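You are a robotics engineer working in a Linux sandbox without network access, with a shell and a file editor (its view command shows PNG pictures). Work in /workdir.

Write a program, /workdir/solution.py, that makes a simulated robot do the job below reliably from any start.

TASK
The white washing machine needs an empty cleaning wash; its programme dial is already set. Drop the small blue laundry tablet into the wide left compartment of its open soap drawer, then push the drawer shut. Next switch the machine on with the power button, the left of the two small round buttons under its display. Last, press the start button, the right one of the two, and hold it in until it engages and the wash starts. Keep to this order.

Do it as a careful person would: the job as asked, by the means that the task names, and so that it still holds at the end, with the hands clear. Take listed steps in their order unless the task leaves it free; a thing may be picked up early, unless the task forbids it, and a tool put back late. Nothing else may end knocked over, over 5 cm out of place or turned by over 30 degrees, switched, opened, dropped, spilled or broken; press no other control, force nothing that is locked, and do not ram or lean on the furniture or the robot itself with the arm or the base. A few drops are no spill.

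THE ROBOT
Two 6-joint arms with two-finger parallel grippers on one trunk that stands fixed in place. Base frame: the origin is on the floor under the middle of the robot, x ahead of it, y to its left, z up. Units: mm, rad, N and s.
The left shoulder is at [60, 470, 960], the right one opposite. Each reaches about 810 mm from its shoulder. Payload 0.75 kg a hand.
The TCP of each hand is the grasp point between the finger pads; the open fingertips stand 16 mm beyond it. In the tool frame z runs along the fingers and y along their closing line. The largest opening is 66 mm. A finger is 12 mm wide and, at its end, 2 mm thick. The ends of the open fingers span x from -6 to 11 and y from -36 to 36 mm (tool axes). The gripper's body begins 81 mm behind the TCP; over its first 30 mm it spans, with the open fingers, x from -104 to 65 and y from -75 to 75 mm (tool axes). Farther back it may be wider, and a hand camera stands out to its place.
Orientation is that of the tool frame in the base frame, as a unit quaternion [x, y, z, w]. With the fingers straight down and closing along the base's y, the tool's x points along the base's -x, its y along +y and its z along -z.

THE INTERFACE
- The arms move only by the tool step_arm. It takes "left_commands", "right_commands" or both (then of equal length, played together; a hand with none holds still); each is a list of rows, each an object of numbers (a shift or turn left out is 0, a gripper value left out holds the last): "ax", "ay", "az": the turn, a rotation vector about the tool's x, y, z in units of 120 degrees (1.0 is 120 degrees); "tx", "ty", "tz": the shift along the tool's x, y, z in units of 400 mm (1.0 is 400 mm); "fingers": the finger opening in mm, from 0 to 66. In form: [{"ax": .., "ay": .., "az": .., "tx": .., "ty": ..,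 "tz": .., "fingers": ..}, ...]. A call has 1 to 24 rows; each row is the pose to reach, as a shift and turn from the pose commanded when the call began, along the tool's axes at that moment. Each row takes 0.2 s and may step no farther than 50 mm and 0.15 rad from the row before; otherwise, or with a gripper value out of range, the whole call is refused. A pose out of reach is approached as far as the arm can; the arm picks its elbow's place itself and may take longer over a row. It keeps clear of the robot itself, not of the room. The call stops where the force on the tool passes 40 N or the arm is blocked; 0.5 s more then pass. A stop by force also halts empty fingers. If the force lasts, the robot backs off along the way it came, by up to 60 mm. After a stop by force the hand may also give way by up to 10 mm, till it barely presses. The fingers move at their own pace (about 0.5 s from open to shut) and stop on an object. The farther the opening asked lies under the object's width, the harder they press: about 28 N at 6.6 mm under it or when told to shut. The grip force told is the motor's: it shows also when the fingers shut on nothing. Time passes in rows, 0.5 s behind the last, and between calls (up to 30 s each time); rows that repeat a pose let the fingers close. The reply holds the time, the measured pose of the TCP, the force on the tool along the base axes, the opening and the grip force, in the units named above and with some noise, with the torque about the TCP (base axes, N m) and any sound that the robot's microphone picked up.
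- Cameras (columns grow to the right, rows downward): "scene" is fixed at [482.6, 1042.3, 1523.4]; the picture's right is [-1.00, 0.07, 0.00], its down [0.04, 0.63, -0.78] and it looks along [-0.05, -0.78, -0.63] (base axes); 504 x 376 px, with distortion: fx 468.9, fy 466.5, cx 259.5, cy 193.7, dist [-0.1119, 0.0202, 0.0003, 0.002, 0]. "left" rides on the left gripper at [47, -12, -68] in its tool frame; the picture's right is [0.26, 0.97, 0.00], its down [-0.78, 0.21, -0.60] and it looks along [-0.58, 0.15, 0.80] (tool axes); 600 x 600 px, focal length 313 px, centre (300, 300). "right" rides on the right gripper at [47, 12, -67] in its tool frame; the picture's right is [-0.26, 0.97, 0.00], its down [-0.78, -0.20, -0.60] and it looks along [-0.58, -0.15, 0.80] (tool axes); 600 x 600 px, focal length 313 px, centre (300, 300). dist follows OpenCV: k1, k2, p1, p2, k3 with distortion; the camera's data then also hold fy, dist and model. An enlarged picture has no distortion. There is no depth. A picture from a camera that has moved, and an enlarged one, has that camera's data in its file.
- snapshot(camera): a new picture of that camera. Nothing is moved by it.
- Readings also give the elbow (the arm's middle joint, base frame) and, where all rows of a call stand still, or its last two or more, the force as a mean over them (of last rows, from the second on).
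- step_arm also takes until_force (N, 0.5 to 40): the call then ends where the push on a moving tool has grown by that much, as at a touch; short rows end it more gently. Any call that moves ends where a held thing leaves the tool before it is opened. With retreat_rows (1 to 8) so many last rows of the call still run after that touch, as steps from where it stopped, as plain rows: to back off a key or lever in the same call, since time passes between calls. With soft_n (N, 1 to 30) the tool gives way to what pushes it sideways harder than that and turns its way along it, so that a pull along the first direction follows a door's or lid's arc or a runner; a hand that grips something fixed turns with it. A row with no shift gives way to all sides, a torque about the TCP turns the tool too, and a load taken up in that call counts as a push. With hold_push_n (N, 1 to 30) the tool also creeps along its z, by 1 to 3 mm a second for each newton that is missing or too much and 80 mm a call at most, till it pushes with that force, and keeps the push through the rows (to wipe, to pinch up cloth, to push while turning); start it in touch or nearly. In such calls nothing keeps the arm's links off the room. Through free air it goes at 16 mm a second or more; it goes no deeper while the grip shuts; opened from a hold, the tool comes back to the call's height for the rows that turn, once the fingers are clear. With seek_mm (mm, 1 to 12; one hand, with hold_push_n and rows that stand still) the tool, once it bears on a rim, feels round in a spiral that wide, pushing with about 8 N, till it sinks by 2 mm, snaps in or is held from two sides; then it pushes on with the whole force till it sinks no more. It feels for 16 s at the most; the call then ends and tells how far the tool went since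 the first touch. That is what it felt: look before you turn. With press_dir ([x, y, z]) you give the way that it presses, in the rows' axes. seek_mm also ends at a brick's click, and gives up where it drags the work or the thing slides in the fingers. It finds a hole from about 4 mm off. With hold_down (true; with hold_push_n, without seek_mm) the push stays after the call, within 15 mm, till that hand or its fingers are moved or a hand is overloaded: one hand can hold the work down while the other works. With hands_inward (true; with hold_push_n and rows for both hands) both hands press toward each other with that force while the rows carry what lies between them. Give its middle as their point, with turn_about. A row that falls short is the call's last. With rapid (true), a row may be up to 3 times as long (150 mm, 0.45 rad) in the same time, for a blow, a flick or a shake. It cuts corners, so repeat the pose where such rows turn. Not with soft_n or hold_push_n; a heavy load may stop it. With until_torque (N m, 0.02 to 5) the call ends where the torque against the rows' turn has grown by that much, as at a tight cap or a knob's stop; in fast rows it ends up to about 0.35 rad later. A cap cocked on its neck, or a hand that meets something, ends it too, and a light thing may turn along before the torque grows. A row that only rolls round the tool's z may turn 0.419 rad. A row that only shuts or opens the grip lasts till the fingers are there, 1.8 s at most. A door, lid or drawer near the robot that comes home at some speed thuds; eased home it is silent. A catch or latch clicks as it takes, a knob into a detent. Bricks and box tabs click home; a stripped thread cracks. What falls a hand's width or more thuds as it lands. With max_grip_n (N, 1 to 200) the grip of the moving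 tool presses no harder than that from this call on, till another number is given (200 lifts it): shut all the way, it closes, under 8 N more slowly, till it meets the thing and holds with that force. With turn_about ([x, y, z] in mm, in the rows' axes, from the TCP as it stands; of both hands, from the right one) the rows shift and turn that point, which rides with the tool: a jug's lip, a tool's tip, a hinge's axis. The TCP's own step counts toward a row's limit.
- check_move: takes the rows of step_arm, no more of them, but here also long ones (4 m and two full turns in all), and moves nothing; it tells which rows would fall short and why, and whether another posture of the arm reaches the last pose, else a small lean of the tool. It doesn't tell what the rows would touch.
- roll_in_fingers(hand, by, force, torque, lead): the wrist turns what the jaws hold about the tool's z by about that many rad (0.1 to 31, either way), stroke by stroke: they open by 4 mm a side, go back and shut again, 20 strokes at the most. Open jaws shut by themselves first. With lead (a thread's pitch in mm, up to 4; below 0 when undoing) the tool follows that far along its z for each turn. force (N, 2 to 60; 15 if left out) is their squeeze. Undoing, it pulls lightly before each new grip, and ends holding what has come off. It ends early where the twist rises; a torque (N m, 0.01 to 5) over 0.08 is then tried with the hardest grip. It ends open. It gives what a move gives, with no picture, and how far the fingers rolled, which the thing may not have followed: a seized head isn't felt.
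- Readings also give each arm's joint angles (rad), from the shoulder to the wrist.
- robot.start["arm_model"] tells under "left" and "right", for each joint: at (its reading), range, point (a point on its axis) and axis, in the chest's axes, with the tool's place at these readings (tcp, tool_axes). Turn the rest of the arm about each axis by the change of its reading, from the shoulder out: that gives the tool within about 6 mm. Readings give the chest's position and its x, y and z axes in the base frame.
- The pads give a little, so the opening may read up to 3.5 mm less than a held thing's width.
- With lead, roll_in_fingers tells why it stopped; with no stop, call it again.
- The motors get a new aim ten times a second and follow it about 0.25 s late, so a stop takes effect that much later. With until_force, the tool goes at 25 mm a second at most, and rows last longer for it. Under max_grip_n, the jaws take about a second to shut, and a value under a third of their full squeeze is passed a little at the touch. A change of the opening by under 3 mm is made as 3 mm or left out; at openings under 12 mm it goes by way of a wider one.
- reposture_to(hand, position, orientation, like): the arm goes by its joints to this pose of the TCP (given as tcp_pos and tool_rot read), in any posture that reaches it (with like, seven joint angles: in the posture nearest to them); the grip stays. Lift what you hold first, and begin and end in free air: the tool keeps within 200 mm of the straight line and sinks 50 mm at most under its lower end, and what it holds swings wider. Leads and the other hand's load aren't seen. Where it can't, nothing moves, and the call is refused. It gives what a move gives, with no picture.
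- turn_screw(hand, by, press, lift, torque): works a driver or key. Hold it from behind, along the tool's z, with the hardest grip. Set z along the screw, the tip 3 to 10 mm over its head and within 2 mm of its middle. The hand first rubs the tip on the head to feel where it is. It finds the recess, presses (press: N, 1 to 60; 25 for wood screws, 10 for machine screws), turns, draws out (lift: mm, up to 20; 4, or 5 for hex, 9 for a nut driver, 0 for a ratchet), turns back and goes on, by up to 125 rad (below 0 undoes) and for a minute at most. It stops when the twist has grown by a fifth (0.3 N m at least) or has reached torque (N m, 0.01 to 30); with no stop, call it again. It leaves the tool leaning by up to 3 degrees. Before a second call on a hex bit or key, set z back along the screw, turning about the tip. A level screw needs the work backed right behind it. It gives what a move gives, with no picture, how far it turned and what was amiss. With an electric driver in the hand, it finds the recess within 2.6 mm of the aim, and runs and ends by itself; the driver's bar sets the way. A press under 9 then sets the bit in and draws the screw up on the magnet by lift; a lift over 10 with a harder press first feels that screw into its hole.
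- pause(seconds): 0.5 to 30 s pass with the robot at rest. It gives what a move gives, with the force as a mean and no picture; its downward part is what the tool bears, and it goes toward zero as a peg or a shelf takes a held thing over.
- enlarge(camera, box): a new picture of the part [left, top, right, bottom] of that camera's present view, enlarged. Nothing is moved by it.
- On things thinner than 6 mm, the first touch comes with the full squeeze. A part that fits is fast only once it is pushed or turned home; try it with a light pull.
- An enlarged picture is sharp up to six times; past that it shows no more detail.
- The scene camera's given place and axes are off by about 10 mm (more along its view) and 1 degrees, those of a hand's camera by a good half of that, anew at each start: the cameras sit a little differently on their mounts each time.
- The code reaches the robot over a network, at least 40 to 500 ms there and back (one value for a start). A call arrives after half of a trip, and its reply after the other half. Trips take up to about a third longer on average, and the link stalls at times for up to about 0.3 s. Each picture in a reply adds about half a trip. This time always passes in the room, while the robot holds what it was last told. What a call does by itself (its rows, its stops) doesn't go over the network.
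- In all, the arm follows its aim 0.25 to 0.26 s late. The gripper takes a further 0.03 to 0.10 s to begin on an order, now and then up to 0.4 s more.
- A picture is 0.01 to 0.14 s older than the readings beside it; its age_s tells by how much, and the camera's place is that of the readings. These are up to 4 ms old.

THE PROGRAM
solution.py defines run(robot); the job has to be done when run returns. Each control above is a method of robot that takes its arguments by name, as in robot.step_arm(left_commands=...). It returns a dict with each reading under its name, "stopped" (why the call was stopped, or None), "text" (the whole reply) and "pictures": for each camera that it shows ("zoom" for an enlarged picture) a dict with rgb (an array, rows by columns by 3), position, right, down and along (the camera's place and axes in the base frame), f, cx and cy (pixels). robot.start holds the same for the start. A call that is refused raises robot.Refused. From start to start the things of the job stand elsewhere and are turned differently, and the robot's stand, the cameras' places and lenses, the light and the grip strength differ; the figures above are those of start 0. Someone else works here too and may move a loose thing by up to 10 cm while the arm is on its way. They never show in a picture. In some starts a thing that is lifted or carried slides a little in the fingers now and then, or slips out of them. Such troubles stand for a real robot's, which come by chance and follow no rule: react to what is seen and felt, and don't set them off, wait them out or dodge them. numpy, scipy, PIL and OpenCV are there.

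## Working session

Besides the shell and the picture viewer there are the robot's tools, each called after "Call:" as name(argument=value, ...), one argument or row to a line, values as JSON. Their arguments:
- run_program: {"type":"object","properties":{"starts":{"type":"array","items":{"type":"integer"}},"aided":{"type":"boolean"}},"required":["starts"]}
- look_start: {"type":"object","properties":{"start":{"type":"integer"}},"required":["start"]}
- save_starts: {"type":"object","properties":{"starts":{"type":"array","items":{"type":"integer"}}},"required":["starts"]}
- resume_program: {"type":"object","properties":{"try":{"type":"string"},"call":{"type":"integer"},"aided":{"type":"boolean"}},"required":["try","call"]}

Start 0 reads:
time_s: 0.0
left_tcp_pos: [298.6, 746.2, 1078.4]
left_tool_rot: [-0.001, 1.0, -0.013, -0.011]
left_contact_force: [-0.3, -0.5, -0.7]
left_wrist_torque: [0.0, 0.01, -0.04]
left_opening: 66.1
left_finger_force: 0.2
left_joint angles: [-0.859, 0.045, 0.0, 1.456, 0.0, 1.677, -0.859]
left_elbow: [108.0, 524.9, 1257.0]
right_tcp_pos: [341.3, -92.9, 1030.0]
right_tool_rot: [0.0, 1.0, -0.006, -0.003]
right_contact_force: [0.5, 0.1, -0.6]
right_wrist_torque: [0.01, -0.08, 0.01]
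right_opening: 66.1
right_finger_force: 0.0
right_joint angles: [0.93, 0.41, 0.0, 1.101, -0.002, 1.646, 0.929]
right_elbow: [164.0, -330.1, 1211.2]
chest position: [0.0, -0.0, 959.9]
chest axes: [[1.0, -0.0002, 0.0], [0.0002, 1.0, 0.0], [0.0, 0.0, 1.0]]
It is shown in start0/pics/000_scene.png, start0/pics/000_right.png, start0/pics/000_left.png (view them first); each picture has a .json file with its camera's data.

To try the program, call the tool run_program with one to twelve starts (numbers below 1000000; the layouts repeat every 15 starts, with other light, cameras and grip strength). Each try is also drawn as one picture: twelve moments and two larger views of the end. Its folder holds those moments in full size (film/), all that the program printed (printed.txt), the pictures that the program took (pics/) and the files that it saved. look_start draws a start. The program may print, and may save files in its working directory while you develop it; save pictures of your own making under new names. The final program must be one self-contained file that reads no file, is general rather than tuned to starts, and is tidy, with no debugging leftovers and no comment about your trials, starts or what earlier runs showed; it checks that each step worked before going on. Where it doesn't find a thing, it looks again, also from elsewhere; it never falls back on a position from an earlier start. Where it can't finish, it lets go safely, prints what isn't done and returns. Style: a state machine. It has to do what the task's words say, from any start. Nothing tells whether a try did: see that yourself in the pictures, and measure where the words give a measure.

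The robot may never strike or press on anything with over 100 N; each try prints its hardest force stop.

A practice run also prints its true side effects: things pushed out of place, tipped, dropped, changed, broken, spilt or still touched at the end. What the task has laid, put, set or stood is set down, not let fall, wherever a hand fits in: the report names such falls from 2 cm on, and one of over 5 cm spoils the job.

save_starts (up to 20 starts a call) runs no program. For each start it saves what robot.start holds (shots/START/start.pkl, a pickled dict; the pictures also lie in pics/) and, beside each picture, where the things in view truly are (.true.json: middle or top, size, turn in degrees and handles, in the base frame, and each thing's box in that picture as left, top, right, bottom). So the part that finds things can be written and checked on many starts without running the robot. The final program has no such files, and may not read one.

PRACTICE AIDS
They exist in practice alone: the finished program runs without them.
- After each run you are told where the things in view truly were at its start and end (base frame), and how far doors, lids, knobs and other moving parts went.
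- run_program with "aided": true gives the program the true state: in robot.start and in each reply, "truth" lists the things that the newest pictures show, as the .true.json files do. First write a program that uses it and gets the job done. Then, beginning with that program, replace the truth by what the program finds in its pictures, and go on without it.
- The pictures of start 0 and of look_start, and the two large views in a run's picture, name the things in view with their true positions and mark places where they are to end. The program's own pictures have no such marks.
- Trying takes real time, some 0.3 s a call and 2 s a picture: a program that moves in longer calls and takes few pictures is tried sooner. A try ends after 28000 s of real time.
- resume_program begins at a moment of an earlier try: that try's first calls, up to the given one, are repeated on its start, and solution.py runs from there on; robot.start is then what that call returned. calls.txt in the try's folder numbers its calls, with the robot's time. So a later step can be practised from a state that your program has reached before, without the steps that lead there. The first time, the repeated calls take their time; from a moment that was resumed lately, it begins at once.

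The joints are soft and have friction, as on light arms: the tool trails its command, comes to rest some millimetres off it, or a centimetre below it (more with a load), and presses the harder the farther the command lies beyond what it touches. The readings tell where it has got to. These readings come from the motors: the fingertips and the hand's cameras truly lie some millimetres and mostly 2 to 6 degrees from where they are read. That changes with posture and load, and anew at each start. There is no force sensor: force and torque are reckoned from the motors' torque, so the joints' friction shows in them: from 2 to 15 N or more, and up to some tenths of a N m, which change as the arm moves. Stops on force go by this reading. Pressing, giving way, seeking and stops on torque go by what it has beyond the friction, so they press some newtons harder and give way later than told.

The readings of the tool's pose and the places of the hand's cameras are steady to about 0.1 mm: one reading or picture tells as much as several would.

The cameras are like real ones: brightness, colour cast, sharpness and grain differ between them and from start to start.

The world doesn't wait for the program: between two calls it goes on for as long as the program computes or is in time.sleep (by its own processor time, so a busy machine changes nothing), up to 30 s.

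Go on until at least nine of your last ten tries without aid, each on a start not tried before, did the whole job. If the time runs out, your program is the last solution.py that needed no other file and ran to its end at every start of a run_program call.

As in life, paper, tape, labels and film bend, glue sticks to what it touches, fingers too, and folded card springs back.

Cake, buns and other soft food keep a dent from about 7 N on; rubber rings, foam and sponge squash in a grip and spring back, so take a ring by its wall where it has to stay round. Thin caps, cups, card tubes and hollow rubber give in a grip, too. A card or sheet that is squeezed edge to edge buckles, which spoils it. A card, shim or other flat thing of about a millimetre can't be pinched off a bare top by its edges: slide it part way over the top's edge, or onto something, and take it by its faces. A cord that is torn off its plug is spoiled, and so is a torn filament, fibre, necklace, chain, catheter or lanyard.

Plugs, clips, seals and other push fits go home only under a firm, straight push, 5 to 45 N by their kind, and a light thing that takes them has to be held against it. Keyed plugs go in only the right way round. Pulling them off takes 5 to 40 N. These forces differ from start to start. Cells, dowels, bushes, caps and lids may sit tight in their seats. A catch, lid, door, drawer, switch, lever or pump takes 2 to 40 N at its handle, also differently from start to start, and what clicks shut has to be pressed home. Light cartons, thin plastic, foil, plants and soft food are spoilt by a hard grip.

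```bash
cd /workdir; ls -laR . | head -50; cat start0/pics/*.json; nproc; free -g; python3 -c "import sys,cv2,scipy,numpy;print(sys.version,cv2.__version__,scipy.__version__,numpy.__version__)"
```

```text
.:
total 16
drwxr-xr-x  4 agent agent 4096 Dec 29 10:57 .
drwxr-xr-x 22 root  root  4096 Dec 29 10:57 ..
drwxr-xr-x  2 agent agent 4096 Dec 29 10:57 pics
drwxr-xr-x  3 agent agent 4096 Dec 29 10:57 start0

./pics:
total 8
drwxr-xr-x 2 agent agent 4096 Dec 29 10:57 .
drwxr-xr-x 4 agent agent 4096 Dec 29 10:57 ..

./start0:
total 12
drwxr-xr-x 3 agent agent 4096 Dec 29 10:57 .
drwxr-xr-x 4 agent agent 4096 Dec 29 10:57 ..
drwxr-xr-x 2 agent agent 4096 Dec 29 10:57 pics

./start0/pics:
total 1076
drwxr-xr-x 2 agent agent   4096 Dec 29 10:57 .
drwxr-xr-x 3 agent agent   4096 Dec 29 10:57 ..
-rw-r--r-- 1 agent agent    197 Jan  1  1970 000_left.json
-rw-r--r-- 1 agent agent 420058 Jan  1  1970 000_left.png
-rw-r--r-- 1 agent agent    195 Jan  1  1970 000_right.json
-rw-r--r-- 1 agent agent 420616 Jan  1  1970 000_right.png
-rw-r--r-- 1 agent agent    271 Jan  1  1970 000_scene.json
-rw-r--r-- 1 agent agent 236931 Jan  1  1970 000_scene.png
{"position": [252.5, 734.9, 1147.4], "right": [-0.2565, 0.9663, -0.0218], "down": [0.7885, 0.2223, 0.5734], "along": [0.5589, 0.1299, -0.8189], "f": 313.2, "cx": 300.0, "cy": 300.0, "age_s": 0.042}{"position": [295.5, -80.2, 1096.0], "right": [0.2564, 0.9664, -0.015], "down": [0.7791, -0.1974, 0.595], "along": [0.572, -0.1643, -0.8037], "f": 313.2, "cx": 300.0, "cy": 300.0, "age_s": 0.034}{"position": [482.6, 1042.3, 1523.4], "right": [-0.9976, 0.0689, 0.0], "down": [0.0432, 0.6257, -0.7788], "along": [-0.0536, -0.777, -0.6272], "f": 468.9, "cx": 259.5, "cy": 193.7, "fy": 466.5, "dist": [-0.1119, 0.0202, 0.0003, 0.002, 0], "model": "radial",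 "age_s": 0.1}2
               total        used        free      shared  buff/cache   available
Mem:               3           0           3           0           0           3
Swap:              0           0           0
3.13.15 (main, Aug  5 2026, 12:25:43) [GCC 15.3.0] 4.12.0 1.16.1 2.3.5
```

View /workdir/start0/pics/000_scene.png

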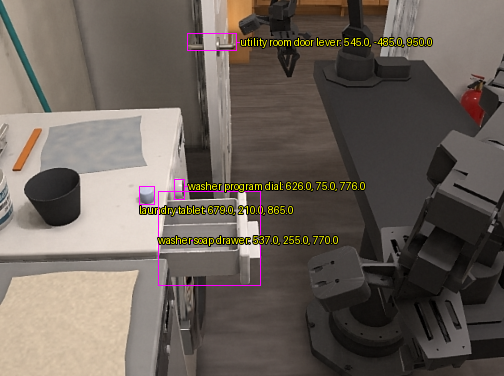

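View /workdir/start0/pics/000_right.png

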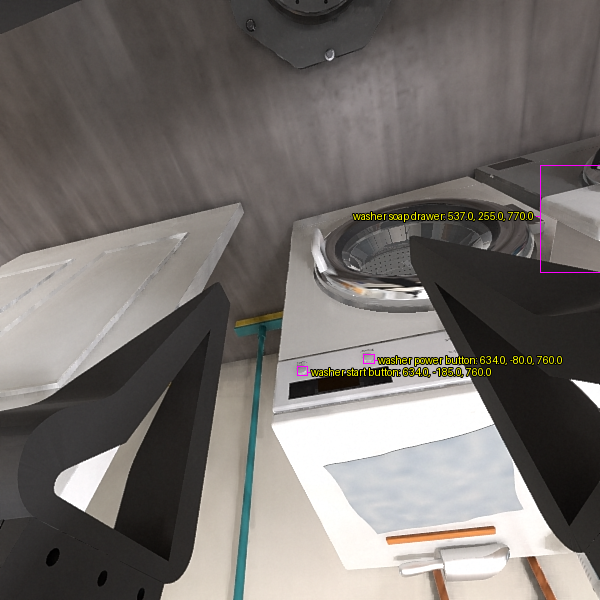

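View /workdir/start0/pics/000_left.png

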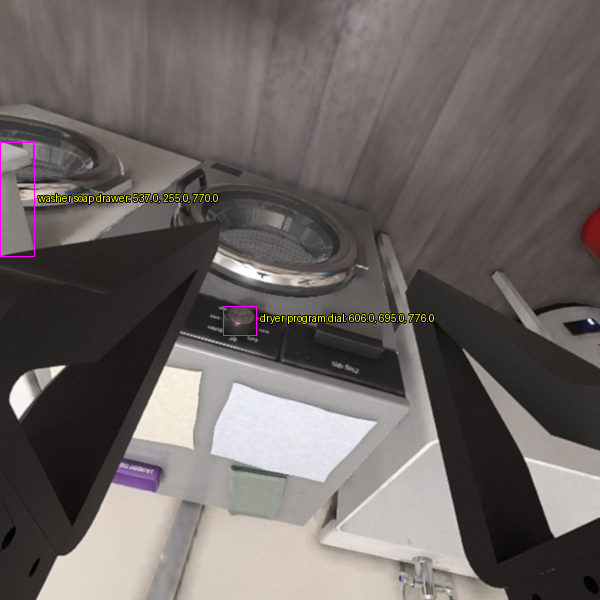

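Call:
save_starts(
  starts=[0,1,2,3,4,5,6,7,8,9,10,11,12,13,14,15,16,17,18,19],
)

```text
shots/0: start.pkl, pics/000_scene.true.json, pics/000_right.true.json, pics/000_left.true.json
shots/1: start.pkl, pics/000_scene.true.json, pics/000_right.true.json, pics/000_left.true.json
shots/2: start.pkl, pics/000_scene.true.json, pics/000_right.true.json, pics/000_left.true.json
shots/3: start.pkl, pics/000_scene.true.json, pics/000_right.true.json, pics/000_left.true.json
shots/4: start.pkl, pics/000_scene.true.json, pics/000_right.true.json, pics/000_left.true.json
shots/5: start.pkl, pics/000_scene.true.json, pics/000_right.true.json, pics/000_left.true.json
shots/6: start.pkl, pics/000_scene.true.json, pics/000_right.true.json, pics/000_left.true.json
shots/7: start.pkl, pics/000_scene.true.json, pics/000_right.true.json, pics/000_left.true.json
shots/8: start.pkl, pics/000_scene.true.json, pics/000_right.true.json, pics/000_left.true.json
shots/9: start.pkl, pics/000_scene.true.json, pics/000_right.true.json, pics/000_left.true.json
shots/10: start.pkl, pics/000_scene.true.json, pics/000_right.true.json, pics/000_left.true.json
shots/11: start.pkl, pics/000_scene.true.json, pics/000_right.true.json, pics/000_left.true.json
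shots/12: start.pkl, pics/000_scene.true.json, pics/000_right.true.json, pics/000_left.true.json
shots/13: start.pkl, pics/000_scene.true.json, pics/000_right.true.json, pics/000_left.true.json
shots/14: start.pkl, pics/000_scene.true.json, pics/000_right.true.json, pics/000_left.true.json
shots/15: start.pkl, pics/000_scene.true.json, pics/000_right.true.json, pics/000_left.true.json
shots/16: start.pkl, pics/000_scene.true.json, pics/000_right.true.json, pics/000_left.true.json
shots/17: start.pkl, pics/000_scene.true.json, pics/000_right.true.json, pics/000_left.true.json
shots/18: start.pkl, pics/000_scene.true.json, pics/000_right.true.json, pics/000_left.true.json
shots/19: start.pkl, pics/000_scene.true.json, pics/000_right.true.json, pics/000_left.true.json
```

```bash
cd /workdir; ls shots/0/pics; cat shots/0/pics/*.true.json; python3 -c "
import pickle,pprint
d=pickle.load(open('shots/0/start.pkl','rb'))
for k,v in d.items():
    if k=='pictures':
        for c,p in v.items(): print(c,{a:(b if a!='rgb' else b.shape) for a,b in p.items()})
    else: print(k,':'); pprint.pprint(v,width=200)
"
```

```text
000_left.json
000_left.png
000_left.true.json
000_right.json
000_right.png
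000_right.true.json
000_scene.json
000_scene.png
000_scene.true.json
{"time_s": 0.0, "things": [{"name": "laundry tablet", "centre": [679.0, 210.0, 865.0], "size": [32.0, 32.0, 30.0], "yaw": -157.0, "tilt": 0, "foot_top_z": [850.0, 880.0]}, {"name": "washer soap drawer", "centre": [537.0, 255.0, 770.0], "handles": [[432.0, 260.0, 751.0]], "moves": "slides", "axis": [-1.0, 0.0, 0.0], "now": 180.0, "shut_open": [0.0, 200.0], "box": [0, 142, 34, 256]}, {"name": "washer power button", "centre": [634.0, -80.0, 760.0], "handles": [[632.0, -80.0, 760.0]], "moves": "slides", "axis": [1.0, 0.0, 0.0], "now": -0.0, "shut_open": [0.0, 2.0]}, {"name": "washer start button", "centre": [634.0, -185.0, 760.0], "handles": [[632.0, -185.0, 760.0]], "moves": "slides", "axis": [1.0, 0.0, 0.0], "now": -0.0, "shut_open": [0.0, 2.0]}, {"name": "washer program dial", "centre": [626.0, 75.0, 776.0], "handles": [[624.0, 75.0, 776.0]], "moves": "turns", "axis": [1.0, 0.0, 0.0], "pivot": [636.0, 75.0, 776.0], "now": 45.0, "shut_open": [0.0, 315.0]}, {"name": "dryer program dial", "centre": [606.0, 695.0, 776.0], "handles": [[604.0, 695.0, 776.0]], "moves": "turns", "axis": [1.0, 0.0, 0.0], "pivot": [616.0, 695.0, 776.0], "now": 0.0, "shut_open": [0.0, 315.0], "box": [223, 306, 256, 335]}, {"name": "utility room door lever", "centre": [545.0, -485.0, 950.0], "handles": [[615.0, -521.0, 950.0]], "moves": "turns", "axis": [1.0, -0.04, 0.0], "pivot": [567.0, -454.0, 950.0], "now": -0.0, "shut_open": [0.0, 40.0]}]}{"time_s": 0.0, "things": [{"name": "laundry tablet", "centre": [679.0, 210.0, 865.0], "size": [32.0, 32.0, 30.0], "yaw": -157.0, "tilt": 0, "foot_top_z": [850.0, 880.0]}, {"name": "washer soap drawer", "centre": [537.0, 255.0, 770.0], "handles": [[432.0, 260.0, 751.0]], "moves": "slides", "axis":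 [-1.0, 0.0, 0.0], "now": 180.0, "shut_open": [0.0, 200.0], "box": [540, 165, 600, 272]}, {"name": "washer power button", "centre": [634.0, -80.0, 760.0], "handles": [[632.0, -80.0, 760.0]], "moves": "slides", "axis": [1.0, 0.0, 0.0], "now": -0.0, "shut_open": [0.0, 2.0], "box": [363, 354, 374, 363]}, {"name": "washer start button", "centre": [634.0, -185.0, 760.0], "handles": [[632.0, -185.0, 760.0]], "moves": "slides", "axis": [1.0, 0.0, 0.0], "now": -0.0, "shut_open": [0.0, 2.0], "box": [297, 366, 307, 375]}, {"name": "washer program dial", "centre": [626.0, 75.0, 776.0], "handles": [[624.0, 75.0, 776.0]], "moves": "turns", "axis": [1.0, 0.0, 0.0], "pivot": [636.0, 75.0, 776.0], "now": 45.0, "shut_open": [0.0, 315.0]}, {"name": "dryer program dial", "centre": [606.0, 695.0, 776.0], "handles": [[604.0, 695.0, 776.0]], "moves": "turns", "axis": [1.0, 0.0, 0.0], "pivot": [616.0, 695.0, 776.0], "now": 0.0, "shut_open": [0.0, 315.0]}, {"name": "utility room door lever", "centre": [545.0, -485.0, 950.0], "handles": [[615.0, -521.0, 950.0]], "moves": "turns", "axis": [1.0, -0.04, 0.0], "pivot": [567.0, -454.0, 950.0], "now": -0.0, "shut_open": [0.0, 40.0]}]}{"time_s": 0.0, "things": [{"name": "laundry tablet", "centre": [679.0, 210.0, 865.0], "size": [32.0, 32.0, 30.0], "yaw": -157.0, "tilt": 0, "foot_top_z": [850.0, 880.0], "box": [139, 186, 154, 204]}, {"name": "washer soap drawer", "centre": [537.0, 255.0, 770.0], "handles": [[432.0, 260.0, 751.0]], "moves": "slides", "axis": [-1.0, 0.0, 0.0], "now": 180.0, "shut_open": [0.0, 200.0], "box": [158, 191, 260, 285]}, {"name": "washer power button", "centre": [634.0, -80.0, 760.0], "handles": [[632.0, -80.0, 760.0]], "moves": "slides", "axis": [1.0, 0.0, 0.0], "now": -0.0, "shut_open": [0.0, 2.0]}, {"name": "washer start button",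 "centre": [634.0, -185.0, 760.0], "handles": [[632.0, -185.0, 760.0]], "moves": "slides", "axis": [1.0, 0.0, 0.0], "now": -0.0, "shut_open": [0.0, 2.0]}, {"name": "washer program dial", "centre": [626.0, 75.0, 776.0], "handles": [[624.0, 75.0, 776.0]], "moves": "turns", "axis": [1.0, 0.0, 0.0], "pivot": [636.0, 75.0, 776.0], "now": 45.0, "shut_open": [0.0, 315.0], "box": [174, 179, 184, 199]}, {"name": "dryer program dial", "centre": [606.0, 695.0, 776.0], "handles": [[604.0, 695.0, 776.0]], "moves": "turns", "axis": [1.0, 0.0, 0.0], "pivot": [616.0, 695.0, 776.0], "now": 0.0, "shut_open": [0.0, 315.0]}, {"name": "utility room door lever", "centre": [545.0, -485.0, 950.0], "handles": [[615.0, -521.0, 950.0]], "moves": "turns", "axis": [1.0, -0.04, 0.0], "pivot": [567.0, -454.0, 950.0], "now": -0.0, "shut_open": [0.0, 40.0], "box": [187, 33, 236, 50]}]}stopped :
None
text :
('time_s: 0.0\n'
 'left_tcp_pos: [298.6, 746.2, 1078.4]\n'
 'left_tool_rot: [-0.001, 1.0, -0.013, -0.011]\n'
 'left_contact_force: [-0.3, -0.5, -0.7]\n'
 'left_wrist_torque: [0.0, 0.01, -0.04]\n'
 'left_opening: 66.1\n'
 'left_finger_force: 0.2\n'
 'left_joint angles: [-0.859, 0.045, 0.0, 1.456, 0.0, 1.677, -0.859]\n'
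 'left_elbow: [108.0, 524.9, 1257.0]\n'
 'right_tcp_pos: [341.3, -92.9, 1030.0]\n'
 'right_tool_rot: [0.0, 1.0, -0.006, -0.003]\n'
 'right_contact_force: [0.5, 0.1, -0.6]\n'
 'right_wrist_torque: [0.01, -0.08, 0.01]\n'
 'right_opening: 66.1\n'
 'right_finger_force: 0.0\n'
 'right_joint angles: [0.93, 0.41, 0.0, 1.101, -0.002, 1.646, 0.929]\n'
 'right_elbow: [164.0, -330.1, 1211.2]\n'
 'chest position: [0.0, -0.0, 959.9]\n'
 'chest axes: [[1.0, -0.0002, 0.0], [0.0002, 1.0, 0.0], [0.0, 0.0, 1.0]]')
time_s :
0.0
left_tcp_pos :
[298.6, 746.2, 1078.4]
left_tool_rot :
[-0.001, 1.0, -0.013, -0.011]
left_contact_force :
[-0.3, -0.5, -0.7]
left_wrist_torque :
[0.0, 0.01, -0.04]
left_opening :
66.1
left_finger_force :
0.2
left_joint angles :
[-0.859, 0.045, 0.0, 1.456, 0.0, 1.677, -0.859]
left_elbow :
[108.0, 524.9, 1257.0]
right_tcp_pos :
[341.3, -92.9, 1030.0]
right_tool_rot :
[0.0, 1.0, -0.006, -0.003]
right_contact_force :
[0.5, 0.1, -0.6]
right_wrist_torque :
[0.01, -0.08, 0.01]
right_opening :
66.1
right_finger_force :
0.0
right_joint angles :
[0.93, 0.41, 0.0, 1.101, -0.002, 1.646, 0.929]
right_elbow :
[164.0, -330.1, 1211.2]
chest position :
[0.0, -0.0, 959.9]
chest axes :
[[1.0, -0.0002, 0.0], [0.0002, 1.0, 0.0], [0.0, 0.0, 1.0]]
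scene {'position': array([ 482.6, 1042.3, 1523.4]), 'right': array([-0.9976,  0.0689,  0.    ]), 'down': array([ 0.0432,  0.6257, -0.7788]), 'along': array([-0.0536, -0.777 , -0.6272]), 'f': 468.9, 'cx': 259.5, 'cy': 193.7, 'fy': 466.5, 'dist': array([-0.1119,  0.0202,  0.0003,  0.002 ,  0.    ]), 'model': 'radial', 'age_s': 0.1, 'rgb': (376, 504, 3)}
right {'position': array([ 295.5,  -80.2, 1096. ]), 'right': array([ 0.2564,  0.9664, -0.015 ]), 'down': array([ 0.7791, -0.1974,  0.595 ]), 'along': array([ 0.572 , -0.1643, -0.8037]), 'f': 313.2, 'cx': 300.0, 'cy': 300.0, 'age_s': 0.034, 'rgb': (600, 600, 3)}
left {'position': array([ 252.5,  734.9, 1147.4]), 'right': array([-0.2565,  0.9663, -0.0218]), 'down': array([0.7885, 0.2223, 0.5734]), 'along': array([ 0.5589,  0.1299, -0.8189]), 'f': 313.2, 'cx': 300.0, 'cy': 300.0, 'age_s': 0.042, 'rgb': (600, 600, 3)}
arm_model :
{'left': {'at': [-0.85905, 0.04485, 0.0, 1.45578, -0.00035, 1.67656, -0.85835],
          'axis': [[0.0, 0.0, -1.0], [-0.7572, 0.6532, 0.0], [0.0, 0.0, 0.0], [-0.7572, 0.6532, 0.0], [-0.6516, -0.7553, -0.07], [-0.7572, 0.6532, 0.0004], [0.0236, 0.0268, 0.9994]],
          'point': [[60.0, 470.0, -48.0], [60.0, 470.0, 0.0], [60.0, 470.0, 0.0], [107.7, 525.2, 297.0], [238.0, 676.3, 311.0], [303.1, 751.8, 318.0], [300.7, 749.0, 213.4]],
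          'range': [[-3.05433, 3.05433], [-1.81514, 1.22173], [0.0, 0.0], [0.03491, 3.10669], [-3.05433, 3.05433], [-1.8326, 2.19911], [-3.05433, 3.05433]],
          'slides': [False, False, False, False, False, False, False],
          'tcp': [298.5, 746.5, 118.4],
          'tool_axes': [[-0.9997, -0.0011, 0.0229], [-0.0017, 0.9996, -0.0268], [-0.0228, -0.0268, -0.9994]]},
 'right': {'at': [0.93044, 0.40945, 0.0, 1.10113, -0.00175, 1.64567, 0.92869],
           'axis': [[0.0, 0.0, 1.0], [-0.8019, 0.5975, 0.0], [0.0, 0.0, 0.0], [-0.8019, 0.5975, 0.0], [0.5964, 0.8004, 0.0601], [-0.8018, 0.5976, -0.0017], [-0.0075, -0.0128, -0.9999]],
           'point': [[60.0, -470.0, -48.1], [60.0, -470.0, 0.0], [60.0, -470.0, 0.0], [164.0, -330.4, 251.5], [283.3, -170.3, 263.5], [342.9, -90.3, 269.5], [342.1, -91.6, 164.8]],
           'range': [[-3.05433, 3.05433], [-1.81514, 1.22173], [0.0, 0.0], [0.03491, 3.10669], [-3.05433, 3.05433], [-1.8326, 2.19911], [-3.05433, 3.05433]],
           'slides': [False, False, False, False, False, False, False],
           'tcp': [341.5, -92.8, 69.8],
           'tool_axes': [[-1.0, -0.0008, 0.0067], [-0.0009, 0.9999, -0.0128], [-0.0067, -0.0128, -0.9999]]}}
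```

```bash
cd /workdir; mkdir -p tmp; cat > mont.py <<'E'
import sys,cv2,numpy as np
def mont(ims,cols,scale=1,labels=None):
    out=[]
    for i,im in enumerate(ims):
        im=cv2.resize(im,None,fx=scale,fy=scale,interpolation=cv2.INTER_AREA if scale<1 else cv2.INTER_CUBIC)
        if labels: cv2.putText(im,str(labels[i]),(4,16),0,0.55,(0,255,255),2)
        out.append(im)
    h=max(i.shape[0] for i in out); w=max(i.shape[1] for i in out)
    rows=(len(out)+cols-1)//cols
    M=np.zeros((rows*h,cols*w,3),np.uint8)
    for i,im in enumerate(out):
        M[i//cols*h:i//cols*h+im.shape[0], i%cols*w:i%cols*w+im.shape[1]]=im
    return M
if __name__=='__main__':
    o,cols,scale=sys.argv[1],int(sys.argv[2]),float(sys.argv[3])
    fs=sys.argv[4:]
    cv2.imwrite(o,mont([cv2.imread(f) for f in fs],cols,scale,[f[-28:] for f in fs]))
E
python3 mont.py tmp/m.png 4 1 $(for i in $(seq 0 15); do echo shots/$i/pics/000_scene.png; done)
```

```text
(no output)
```

View /workdir/tmp/m.png

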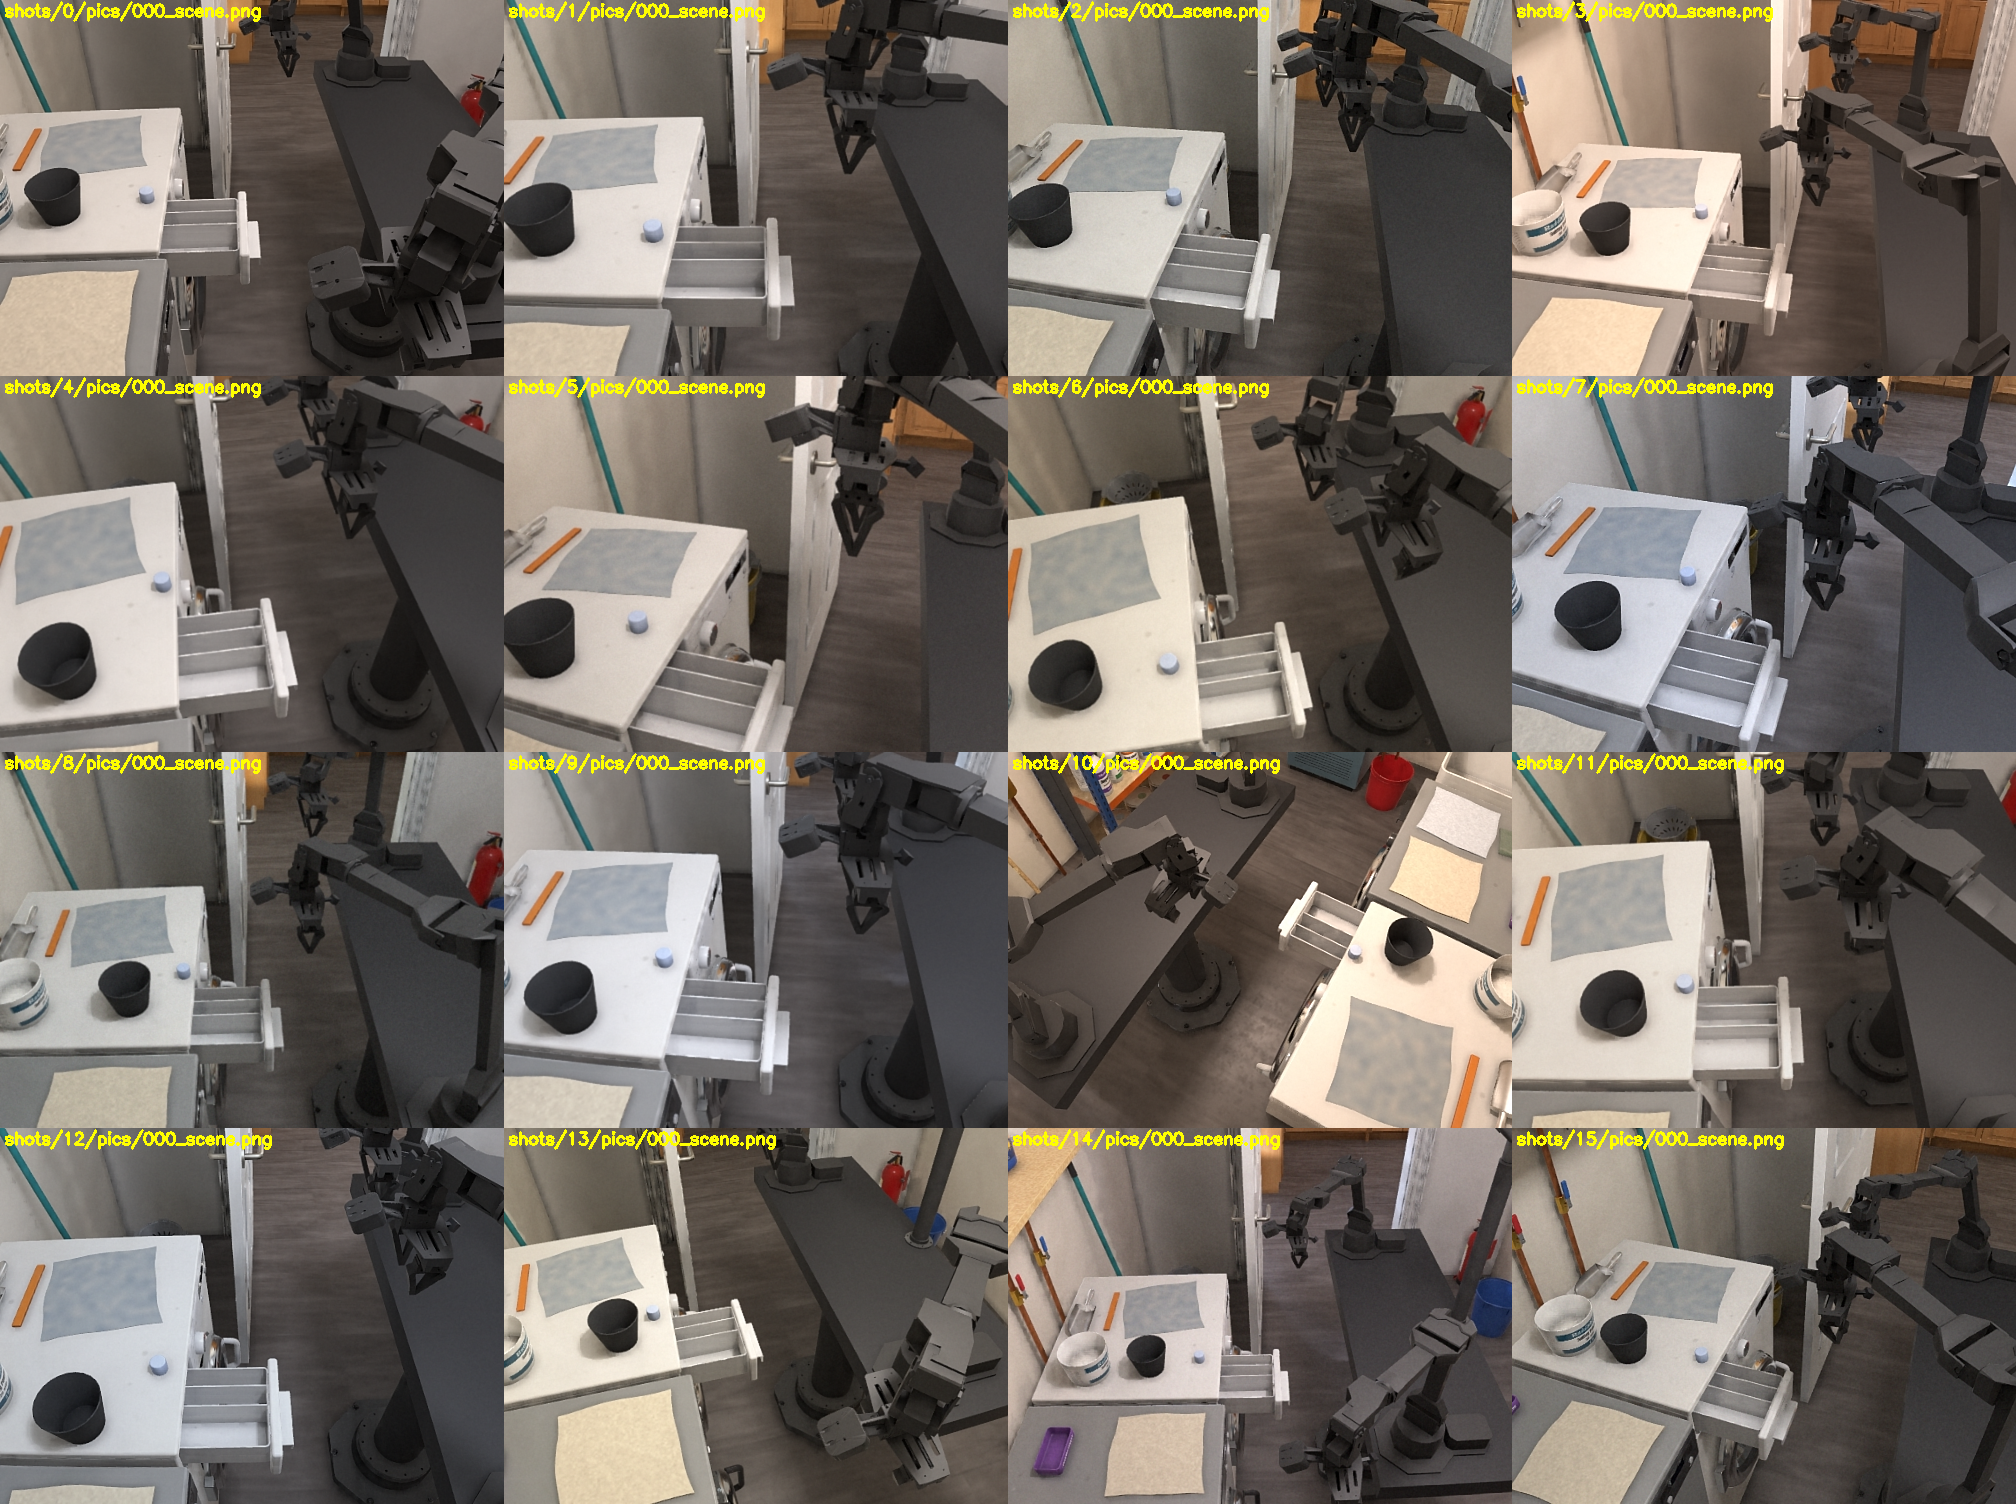

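```bash
cd /workdir; cat > lst.py <<'E'
import json,pickle,sys,numpy as np
for s in map(int,sys.argv[1:]):
    t={x['name']:x for x in json.load(open(f'shots/{s}/pics/000_scene.true.json'))['things']}
    d=pickle.load(open(f'shots/{s}/start.pkl','rb'))
    dr=t['washer soap drawer']; g=lambda n:t[n]['centre'] if n in t else None
    print(s,'tab',g('laundry tablet'),t['laundry tablet']['size'],'dr',dr['centre'],dr['handles'],dr['axis'],dr['now'],'pw',g('washer power button'),'st',g('washer start button'),'dial',g('washer program dial'),'lever',g('utility room door lever'))
    print('    L',d['left_tcp_pos'],'R',d['right_tcp_pos'],'chest',d['chest position'],'cam',d['pictures']['scene']['position'],d['pictures']['scene']['f'],d['pictures']['scene']['rgb'].shape,d['pictures']['left']['f'],[k for k in t if k not in ('laundry tablet','washer soap drawer','washer power button','washer start button','washer program dial','dryer program dial','utility room door lever')])
E
python3 lst.py $(seq 0 19); python3 mont.py tmp/m.png 4 0.8 $(for i in $(seq 0 11); do echo shots/$i/pics/000_right.png; done);  python3 mont.py tmp/m2.png 4 0.8 $(for i in $(seq 0 11); do echo shots/$i/pics/000_left.png; done)
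```

```text
0 tab [679.0, 210.0, 865.0] [32.0, 32.0, 30.0] dr [537.0, 255.0, 770.0] [[432.0, 260.0, 751.0]] [-1.0, 0.0, 0.0] 180.0 pw [634.0, -80.0, 760.0] st [634.0, -185.0, 760.0] dial [626.0, 75.0, 776.0] lever [545.0, -485.0, 950.0]
    L [298.6, 746.2, 1078.4] R [341.3, -92.9, 1030.0] chest [0.0, -0.0, 959.9] cam [ 482.6 1042.3 1523.4] 468.9 (376, 504, 3) 313.2 []
1 tab [671.0, 189.0, 865.0] [32.0, 32.0, 30.0] dr [537.0, 206.0, 770.0] [[432.0, 210.0, 751.0]] [-1.0, 0.0, 0.0] 180.0 pw [634.0, -130.0, 760.0] st [634.0, -235.0, 760.0] dial [626.0, 25.0, 776.0] lever None
    L [364.8, 205.4, 1031.6] R [273.2, -97.3, 1073.4] chest [0.0, -0.1, 960.1] cam [ 486.4  711.6 1350.5] 423.5 (376, 504, 3) 313.2 ['washer soap drawer inside', 'dryer start button']
2 tab [623.0, 62.0, 865.0] [32.0, 32.0, 30.0] dr [487.0, 206.0, 770.0] [[382.0, 210.0, 751.0]] [-1.0, 0.0, 0.0] 180.0 pw [584.0, -130.0, 760.0] st [584.0, -235.0, 760.0] dial [576.0, 25.0, 776.0] lever [495.0, -535.0, 950.0]
    L [272.8, 99.6, 1065.8] R [317.6, -156.0, 1031.6] chest [-0.2, 0.0, 960.0] cam [ 340.3  703.3 1366.3] 389.0 (376, 504, 3) 313.2 ['washer soap drawer inside']
3 tab [623.0, 9.0, 865.0] [32.0, 32.0, 30.0] dr [487.0, 155.0, 770.0] [[382.0, 160.0, 751.0]] [-1.0, 0.0, 0.0] 180.0 pw [584.0, -180.0, 760.0] st [584.0, -285.0, 760.0] dial [576.0, -25.0, 776.0] lever None
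    L [333.5, 119.9, 1031.0] R [293.7, -197.3, 1130.4] chest [-0.1, -0.0, 960.1] cam [ 312.5  941.8 1570.7] 468.9 (376, 504, 3) 313.2 ['washer soap drawer inside', 'dryer start button']
4 tab [661.0, 68.0, 865.0] [32.0, 32.0, 30.0] dr [537.0, 206.0, 770.0] [[432.0, 210.0, 751.0]] [-1.0, 0.0, 0.0] 180.0 pw [634.0, -130.0, 760.0] st [634.0, -235.0, 760.0] dial [626.0, 25.0, 776.0] lever None
    L [334.9, 115.2, 1030.5] R [333.4, -119.3, 1030.5] chest [0.1, -0.2, 959.9] cam [ 541.9  619.4 1487.5] 424.6 (376, 504, 3) 313.2 ['washer soap drawer inside']
5 tab [662.0, 123.0, 865.0] [32.0, 32.0, 30.0] dr [487.0, 205.0, 770.0] [[382.0, 210.0, 751.0]] [-1.0, 0.0, 0.0] 180.0 pw [584.0, -130.0, 760.0] st [584.0, -235.0, 760.0] dial [576.0, 25.0, 776.0] lever None
    L [312.1, 168.4, 1115.2] R [337.0, -109.6, 1030.0] chest [0.1, -0.0, 960.0] cam [ 284.6  681.  1365.4] 468.9 (376, 504, 3) 313.2 ['washer soap drawer inside']
6 tab [633.0, 131.0, 865.0] [32.0, 32.0, 30.0] dr [487.0, 156.0, 770.0] [[382.0, 160.0, 751.0]] [-1.0, 0.0, 0.0] 180.0 pw [584.0, -180.0, 760.0] st [584.0, -285.0, 760.0] dial [576.0, -25.0, 776.0] lever None
    L [264.8, 119.3, 1074.6] R [328.9, -130.2, 1030.8] chest [-0.0, 0.0, 959.7] cam [ 502.7  486.8 1566.2] 419.3 (376, 504, 3) 313.2 ['washer soap drawer inside']
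7 tab [626.0, 22.0, 865.0] [32.0, 32.0, 30.0] dr [487.0, 206.0, 770.0] [[382.0, 210.0, 751.0]] [-1.0, 0.0, 0.0] 180.0 pw [584.0, -130.0, 760.0] st [584.0, -235.0, 760.0] dial [576.0, 25.0, 776.0] lever [495.0, -535.0, 950.0]
    L [324.1, 143.4, 1031.8] R [310.4, -171.3, 1104.2] chest [0.0, -0.0, 960.1] cam [ 285.9  616.7 1473.8] 430.1 (376, 504, 3) 313.2 ['washer soap drawer inside', 'dryer start button', 'rubber mixing bowl']
8 tab [614.0, 60.0, 865.0] [32.0, 32.0, 30.0] dr [487.0, 155.0, 770.0] [[382.0, 160.0, 751.0]] [-1.0, 0.0, 0.0] 180.0 pw [584.0, -180.0, 760.0] st [584.0, -285.0, 760.0] dial [576.0, -25.0, 776.0] lever None
    L [329.2, 132.0, 1029.9] R [296.5, -193.5, 1114.5] chest [-0.0, 0.0, 960.0] cam [ 455.9  883.3 1667.1] 468.9 (376, 504, 3) 313.2 ['washer soap drawer inside', 'dryer start button', 'rubber mixing bowl']
9 tab [681.0, 162.0, 865.0] [32.0, 32.0, 30.0] dr [537.0, 255.0, 770.0] [[432.0, 260.0, 751.0]] [-1.0, 0.0, 0.0] 180.0 pw [634.0, -80.0, 760.0] st [634.0, -185.0, 760.0] dial [626.0, 75.0, 776.0] lever [545.0, -485.0, 950.0]
    L [348.0, 233.0, 1071.4] R [336.3, -110.6, 1030.0] chest [-0.1, -0.0, 960.0] cam [ 444.9  683.3 1443.2] 415.3 (376, 504, 3) 313.2 ['washer soap drawer inside']
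10 tab [609.0, 83.0, 865.0] [32.0, 32.0, 30.0] dr [487.0, 156.0, 770.0] [[382.0, 160.0, 751.0]] [-1.0, 0.0, 0.0] 180.0 pw [584.0, -180.0, 760.0] st [584.0, -285.0, 760.0] dial None lever None
    L [345.1, 694.6, 1020.8] R [265.8, -116.0, 1097.8] chest [-0.1, 0.0, 959.8] cam [ 595.2 -393.6 1726.9] 371.8 (376, 504, 3) 313.2 ['dryer water tank', 'shop towel', 'dryer power button']
11 tab [608.0, 138.0, 865.0] [32.0, 32.0, 30.0] dr [487.0, 206.0, 770.0] [[382.0, 210.0, 751.0]] [-1.0, 0.0, 0.0] 180.0 pw [584.0, -130.0, 760.0] st [584.0, -235.0, 760.0] dial [576.0, 25.0, 776.0] lever None
    L [315.8, 162.1, 1067.8] R [336.2, -110.6, 1030.8] chest [-0.0, -0.1, 960.1] cam [ 442.5  503.1 1594.5] 412.4 (376, 504, 3) 313.2 ['washer soap drawer inside', 'rubber mixing bowl']
12 tab [688.0, 145.0, 865.0] [32.0, 32.0, 30.0] dr [537.0, 205.0, 770.0] [[432.0, 210.0, 751.0]] [-1.0, 0.0, 0.0] 180.0 pw [634.0, -130.0, 760.0] st [634.0, -235.0, 760.0] dial None lever None
    L [260.8, 127.3, 1081.9] R [272.3, -100.0, 1089.9] chest [-0.0, -0.1, 960.0] cam [ 506.3  588.1 1513.2] 414.4 (376, 504, 3) 313.2 ['washer soap drawer inside']
13 tab [631.0, 142.0, 865.0] [32.0, 32.0, 30.0] dr [487.0, 205.0, 770.0] [[382.0, 210.0, 751.0]] [-1.0, 0.0, 0.0] 180.0 pw [584.0, -130.0, 760.0] st [584.0, -235.0, 760.0] dial None lever None
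    L [323.0, 723.6, 1078.7] R [260.8, -127.1, 1103.3] chest [-0.0, 0.1, 960.0] cam [ 569.1  924.5 1625.6] 427.1 (376, 504, 3) 313.2 []
14 tab [652.0, 172.0, 865.0] [32.0, 32.0, 30.0] dr [487.0, 205.0, 770.0] [[382.0, 210.0, 751.0]] [-1.0, 0.0, 0.0] 180.0 pw [584.0, -130.0, 760.0] st [584.0, -235.0, 760.0] dial [576.0, 25.0, 776.0] lever None
    L [320.6, 725.3, 1069.2] R [337.5, -106.1, 1030.5] chest [-0.0, 0.1, 960.2] cam [ 461.2 1170.9 1900.7] 468.9 (376, 504, 3) 313.2 []
15 tab [679.0, 210.0, 865.0] [32.0, 32.0, 30.0] dr [537.0, 256.0, 770.0] [[432.0, 260.0, 751.0]] [-1.0, 0.0, 0.0] 180.0 pw [634.0, -80.0, 760.0] st [634.0, -185.0, 760.0] dial [626.0, 75.0, 776.0] lever None
    L [350.7, 228.2, 1074.9] R [347.1, -69.4, 1029.5] chest [-0.1, -0.1, 960.1] cam [ 263.5  907.4 1688. ] 468.9 (376, 504, 3) 313.2 ['washer soap drawer inside']
16 tab [671.0, 189.0, 865.0] [32.0, 32.0, 30.0] dr [537.0, 206.0, 770.0] [[432.0, 210.0, 751.0]] [-1.0, 0.0, 0.0] 180.0 pw [634.0, -130.0, 760.0] st [634.0, -235.0, 760.0] dial None lever [545.0, -535.0, 950.0]
    L [319.2, 724.5, 1018.1] R [317.6, -155.4, 1058.7] chest [0.1, -0.1, 959.9] cam [ 492.1 1082.1 1439.6] 468.9 (376, 504, 3) 313.2 []
17 tab [623.0, 62.0, 865.0] [32.0, 32.0, 30.0] dr [487.0, 206.0, 770.0] [[382.0, 210.0, 751.0]] [-1.0, 0.0, 0.0] 180.0 pw [584.0, -130.0, 760.0] st [584.0, -235.0, 760.0] dial [576.0, 25.0, 776.0] lever [495.0, -535.0, 950.0]
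    L [319.4, 154.0, 1059.5] R [316.9, -157.8, 1031.5] chest [-0.1, -0.2, 960.1] cam [ 388.5  674.1 1418. ] 400.4 (376, 504, 3) 313.2 ['washer soap drawer inside', 'dryer start button']
18 tab [623.0, 9.0, 865.0] [32.0, 32.0, 30.0] dr [487.0, 155.0, 770.0] [[382.0, 160.0, 751.0]] [-1.0, 0.0, 0.0] 180.0 pw [584.0, -180.0, 760.0] st [584.0, -285.0, 760.0] dial [576.0, -25.0, 776.0] lever [495.0, -585.0, 950.0]
    L [340.8, 98.7, 1030.4] R [361.0, -210.1, 1031.5] chest [-0.0, 0.0, 959.9] cam [ 242.7  651.1 1344. ] 458.9 (376, 504, 3) 313.2 ['washer soap drawer inside']
19 tab [661.0, 68.0, 865.0] [32.0, 32.0, 30.0] dr [537.0, 205.0, 770.0] [[432.0, 210.0, 751.0]] [-1.0, 0.0, 0.0] 180.0 pw [634.0, -130.0, 760.0] st [634.0, -235.0, 760.0] dial None lever None
    L [315.9, 160.8, 1103.5] R [272.0, -100.8, 1091.3] chest [0.0, -0.1, 960.1] cam [ 514.7  681.5 1411.4] 407.0 (376, 504, 3) 313.2 ['washer soap drawer inside']
```

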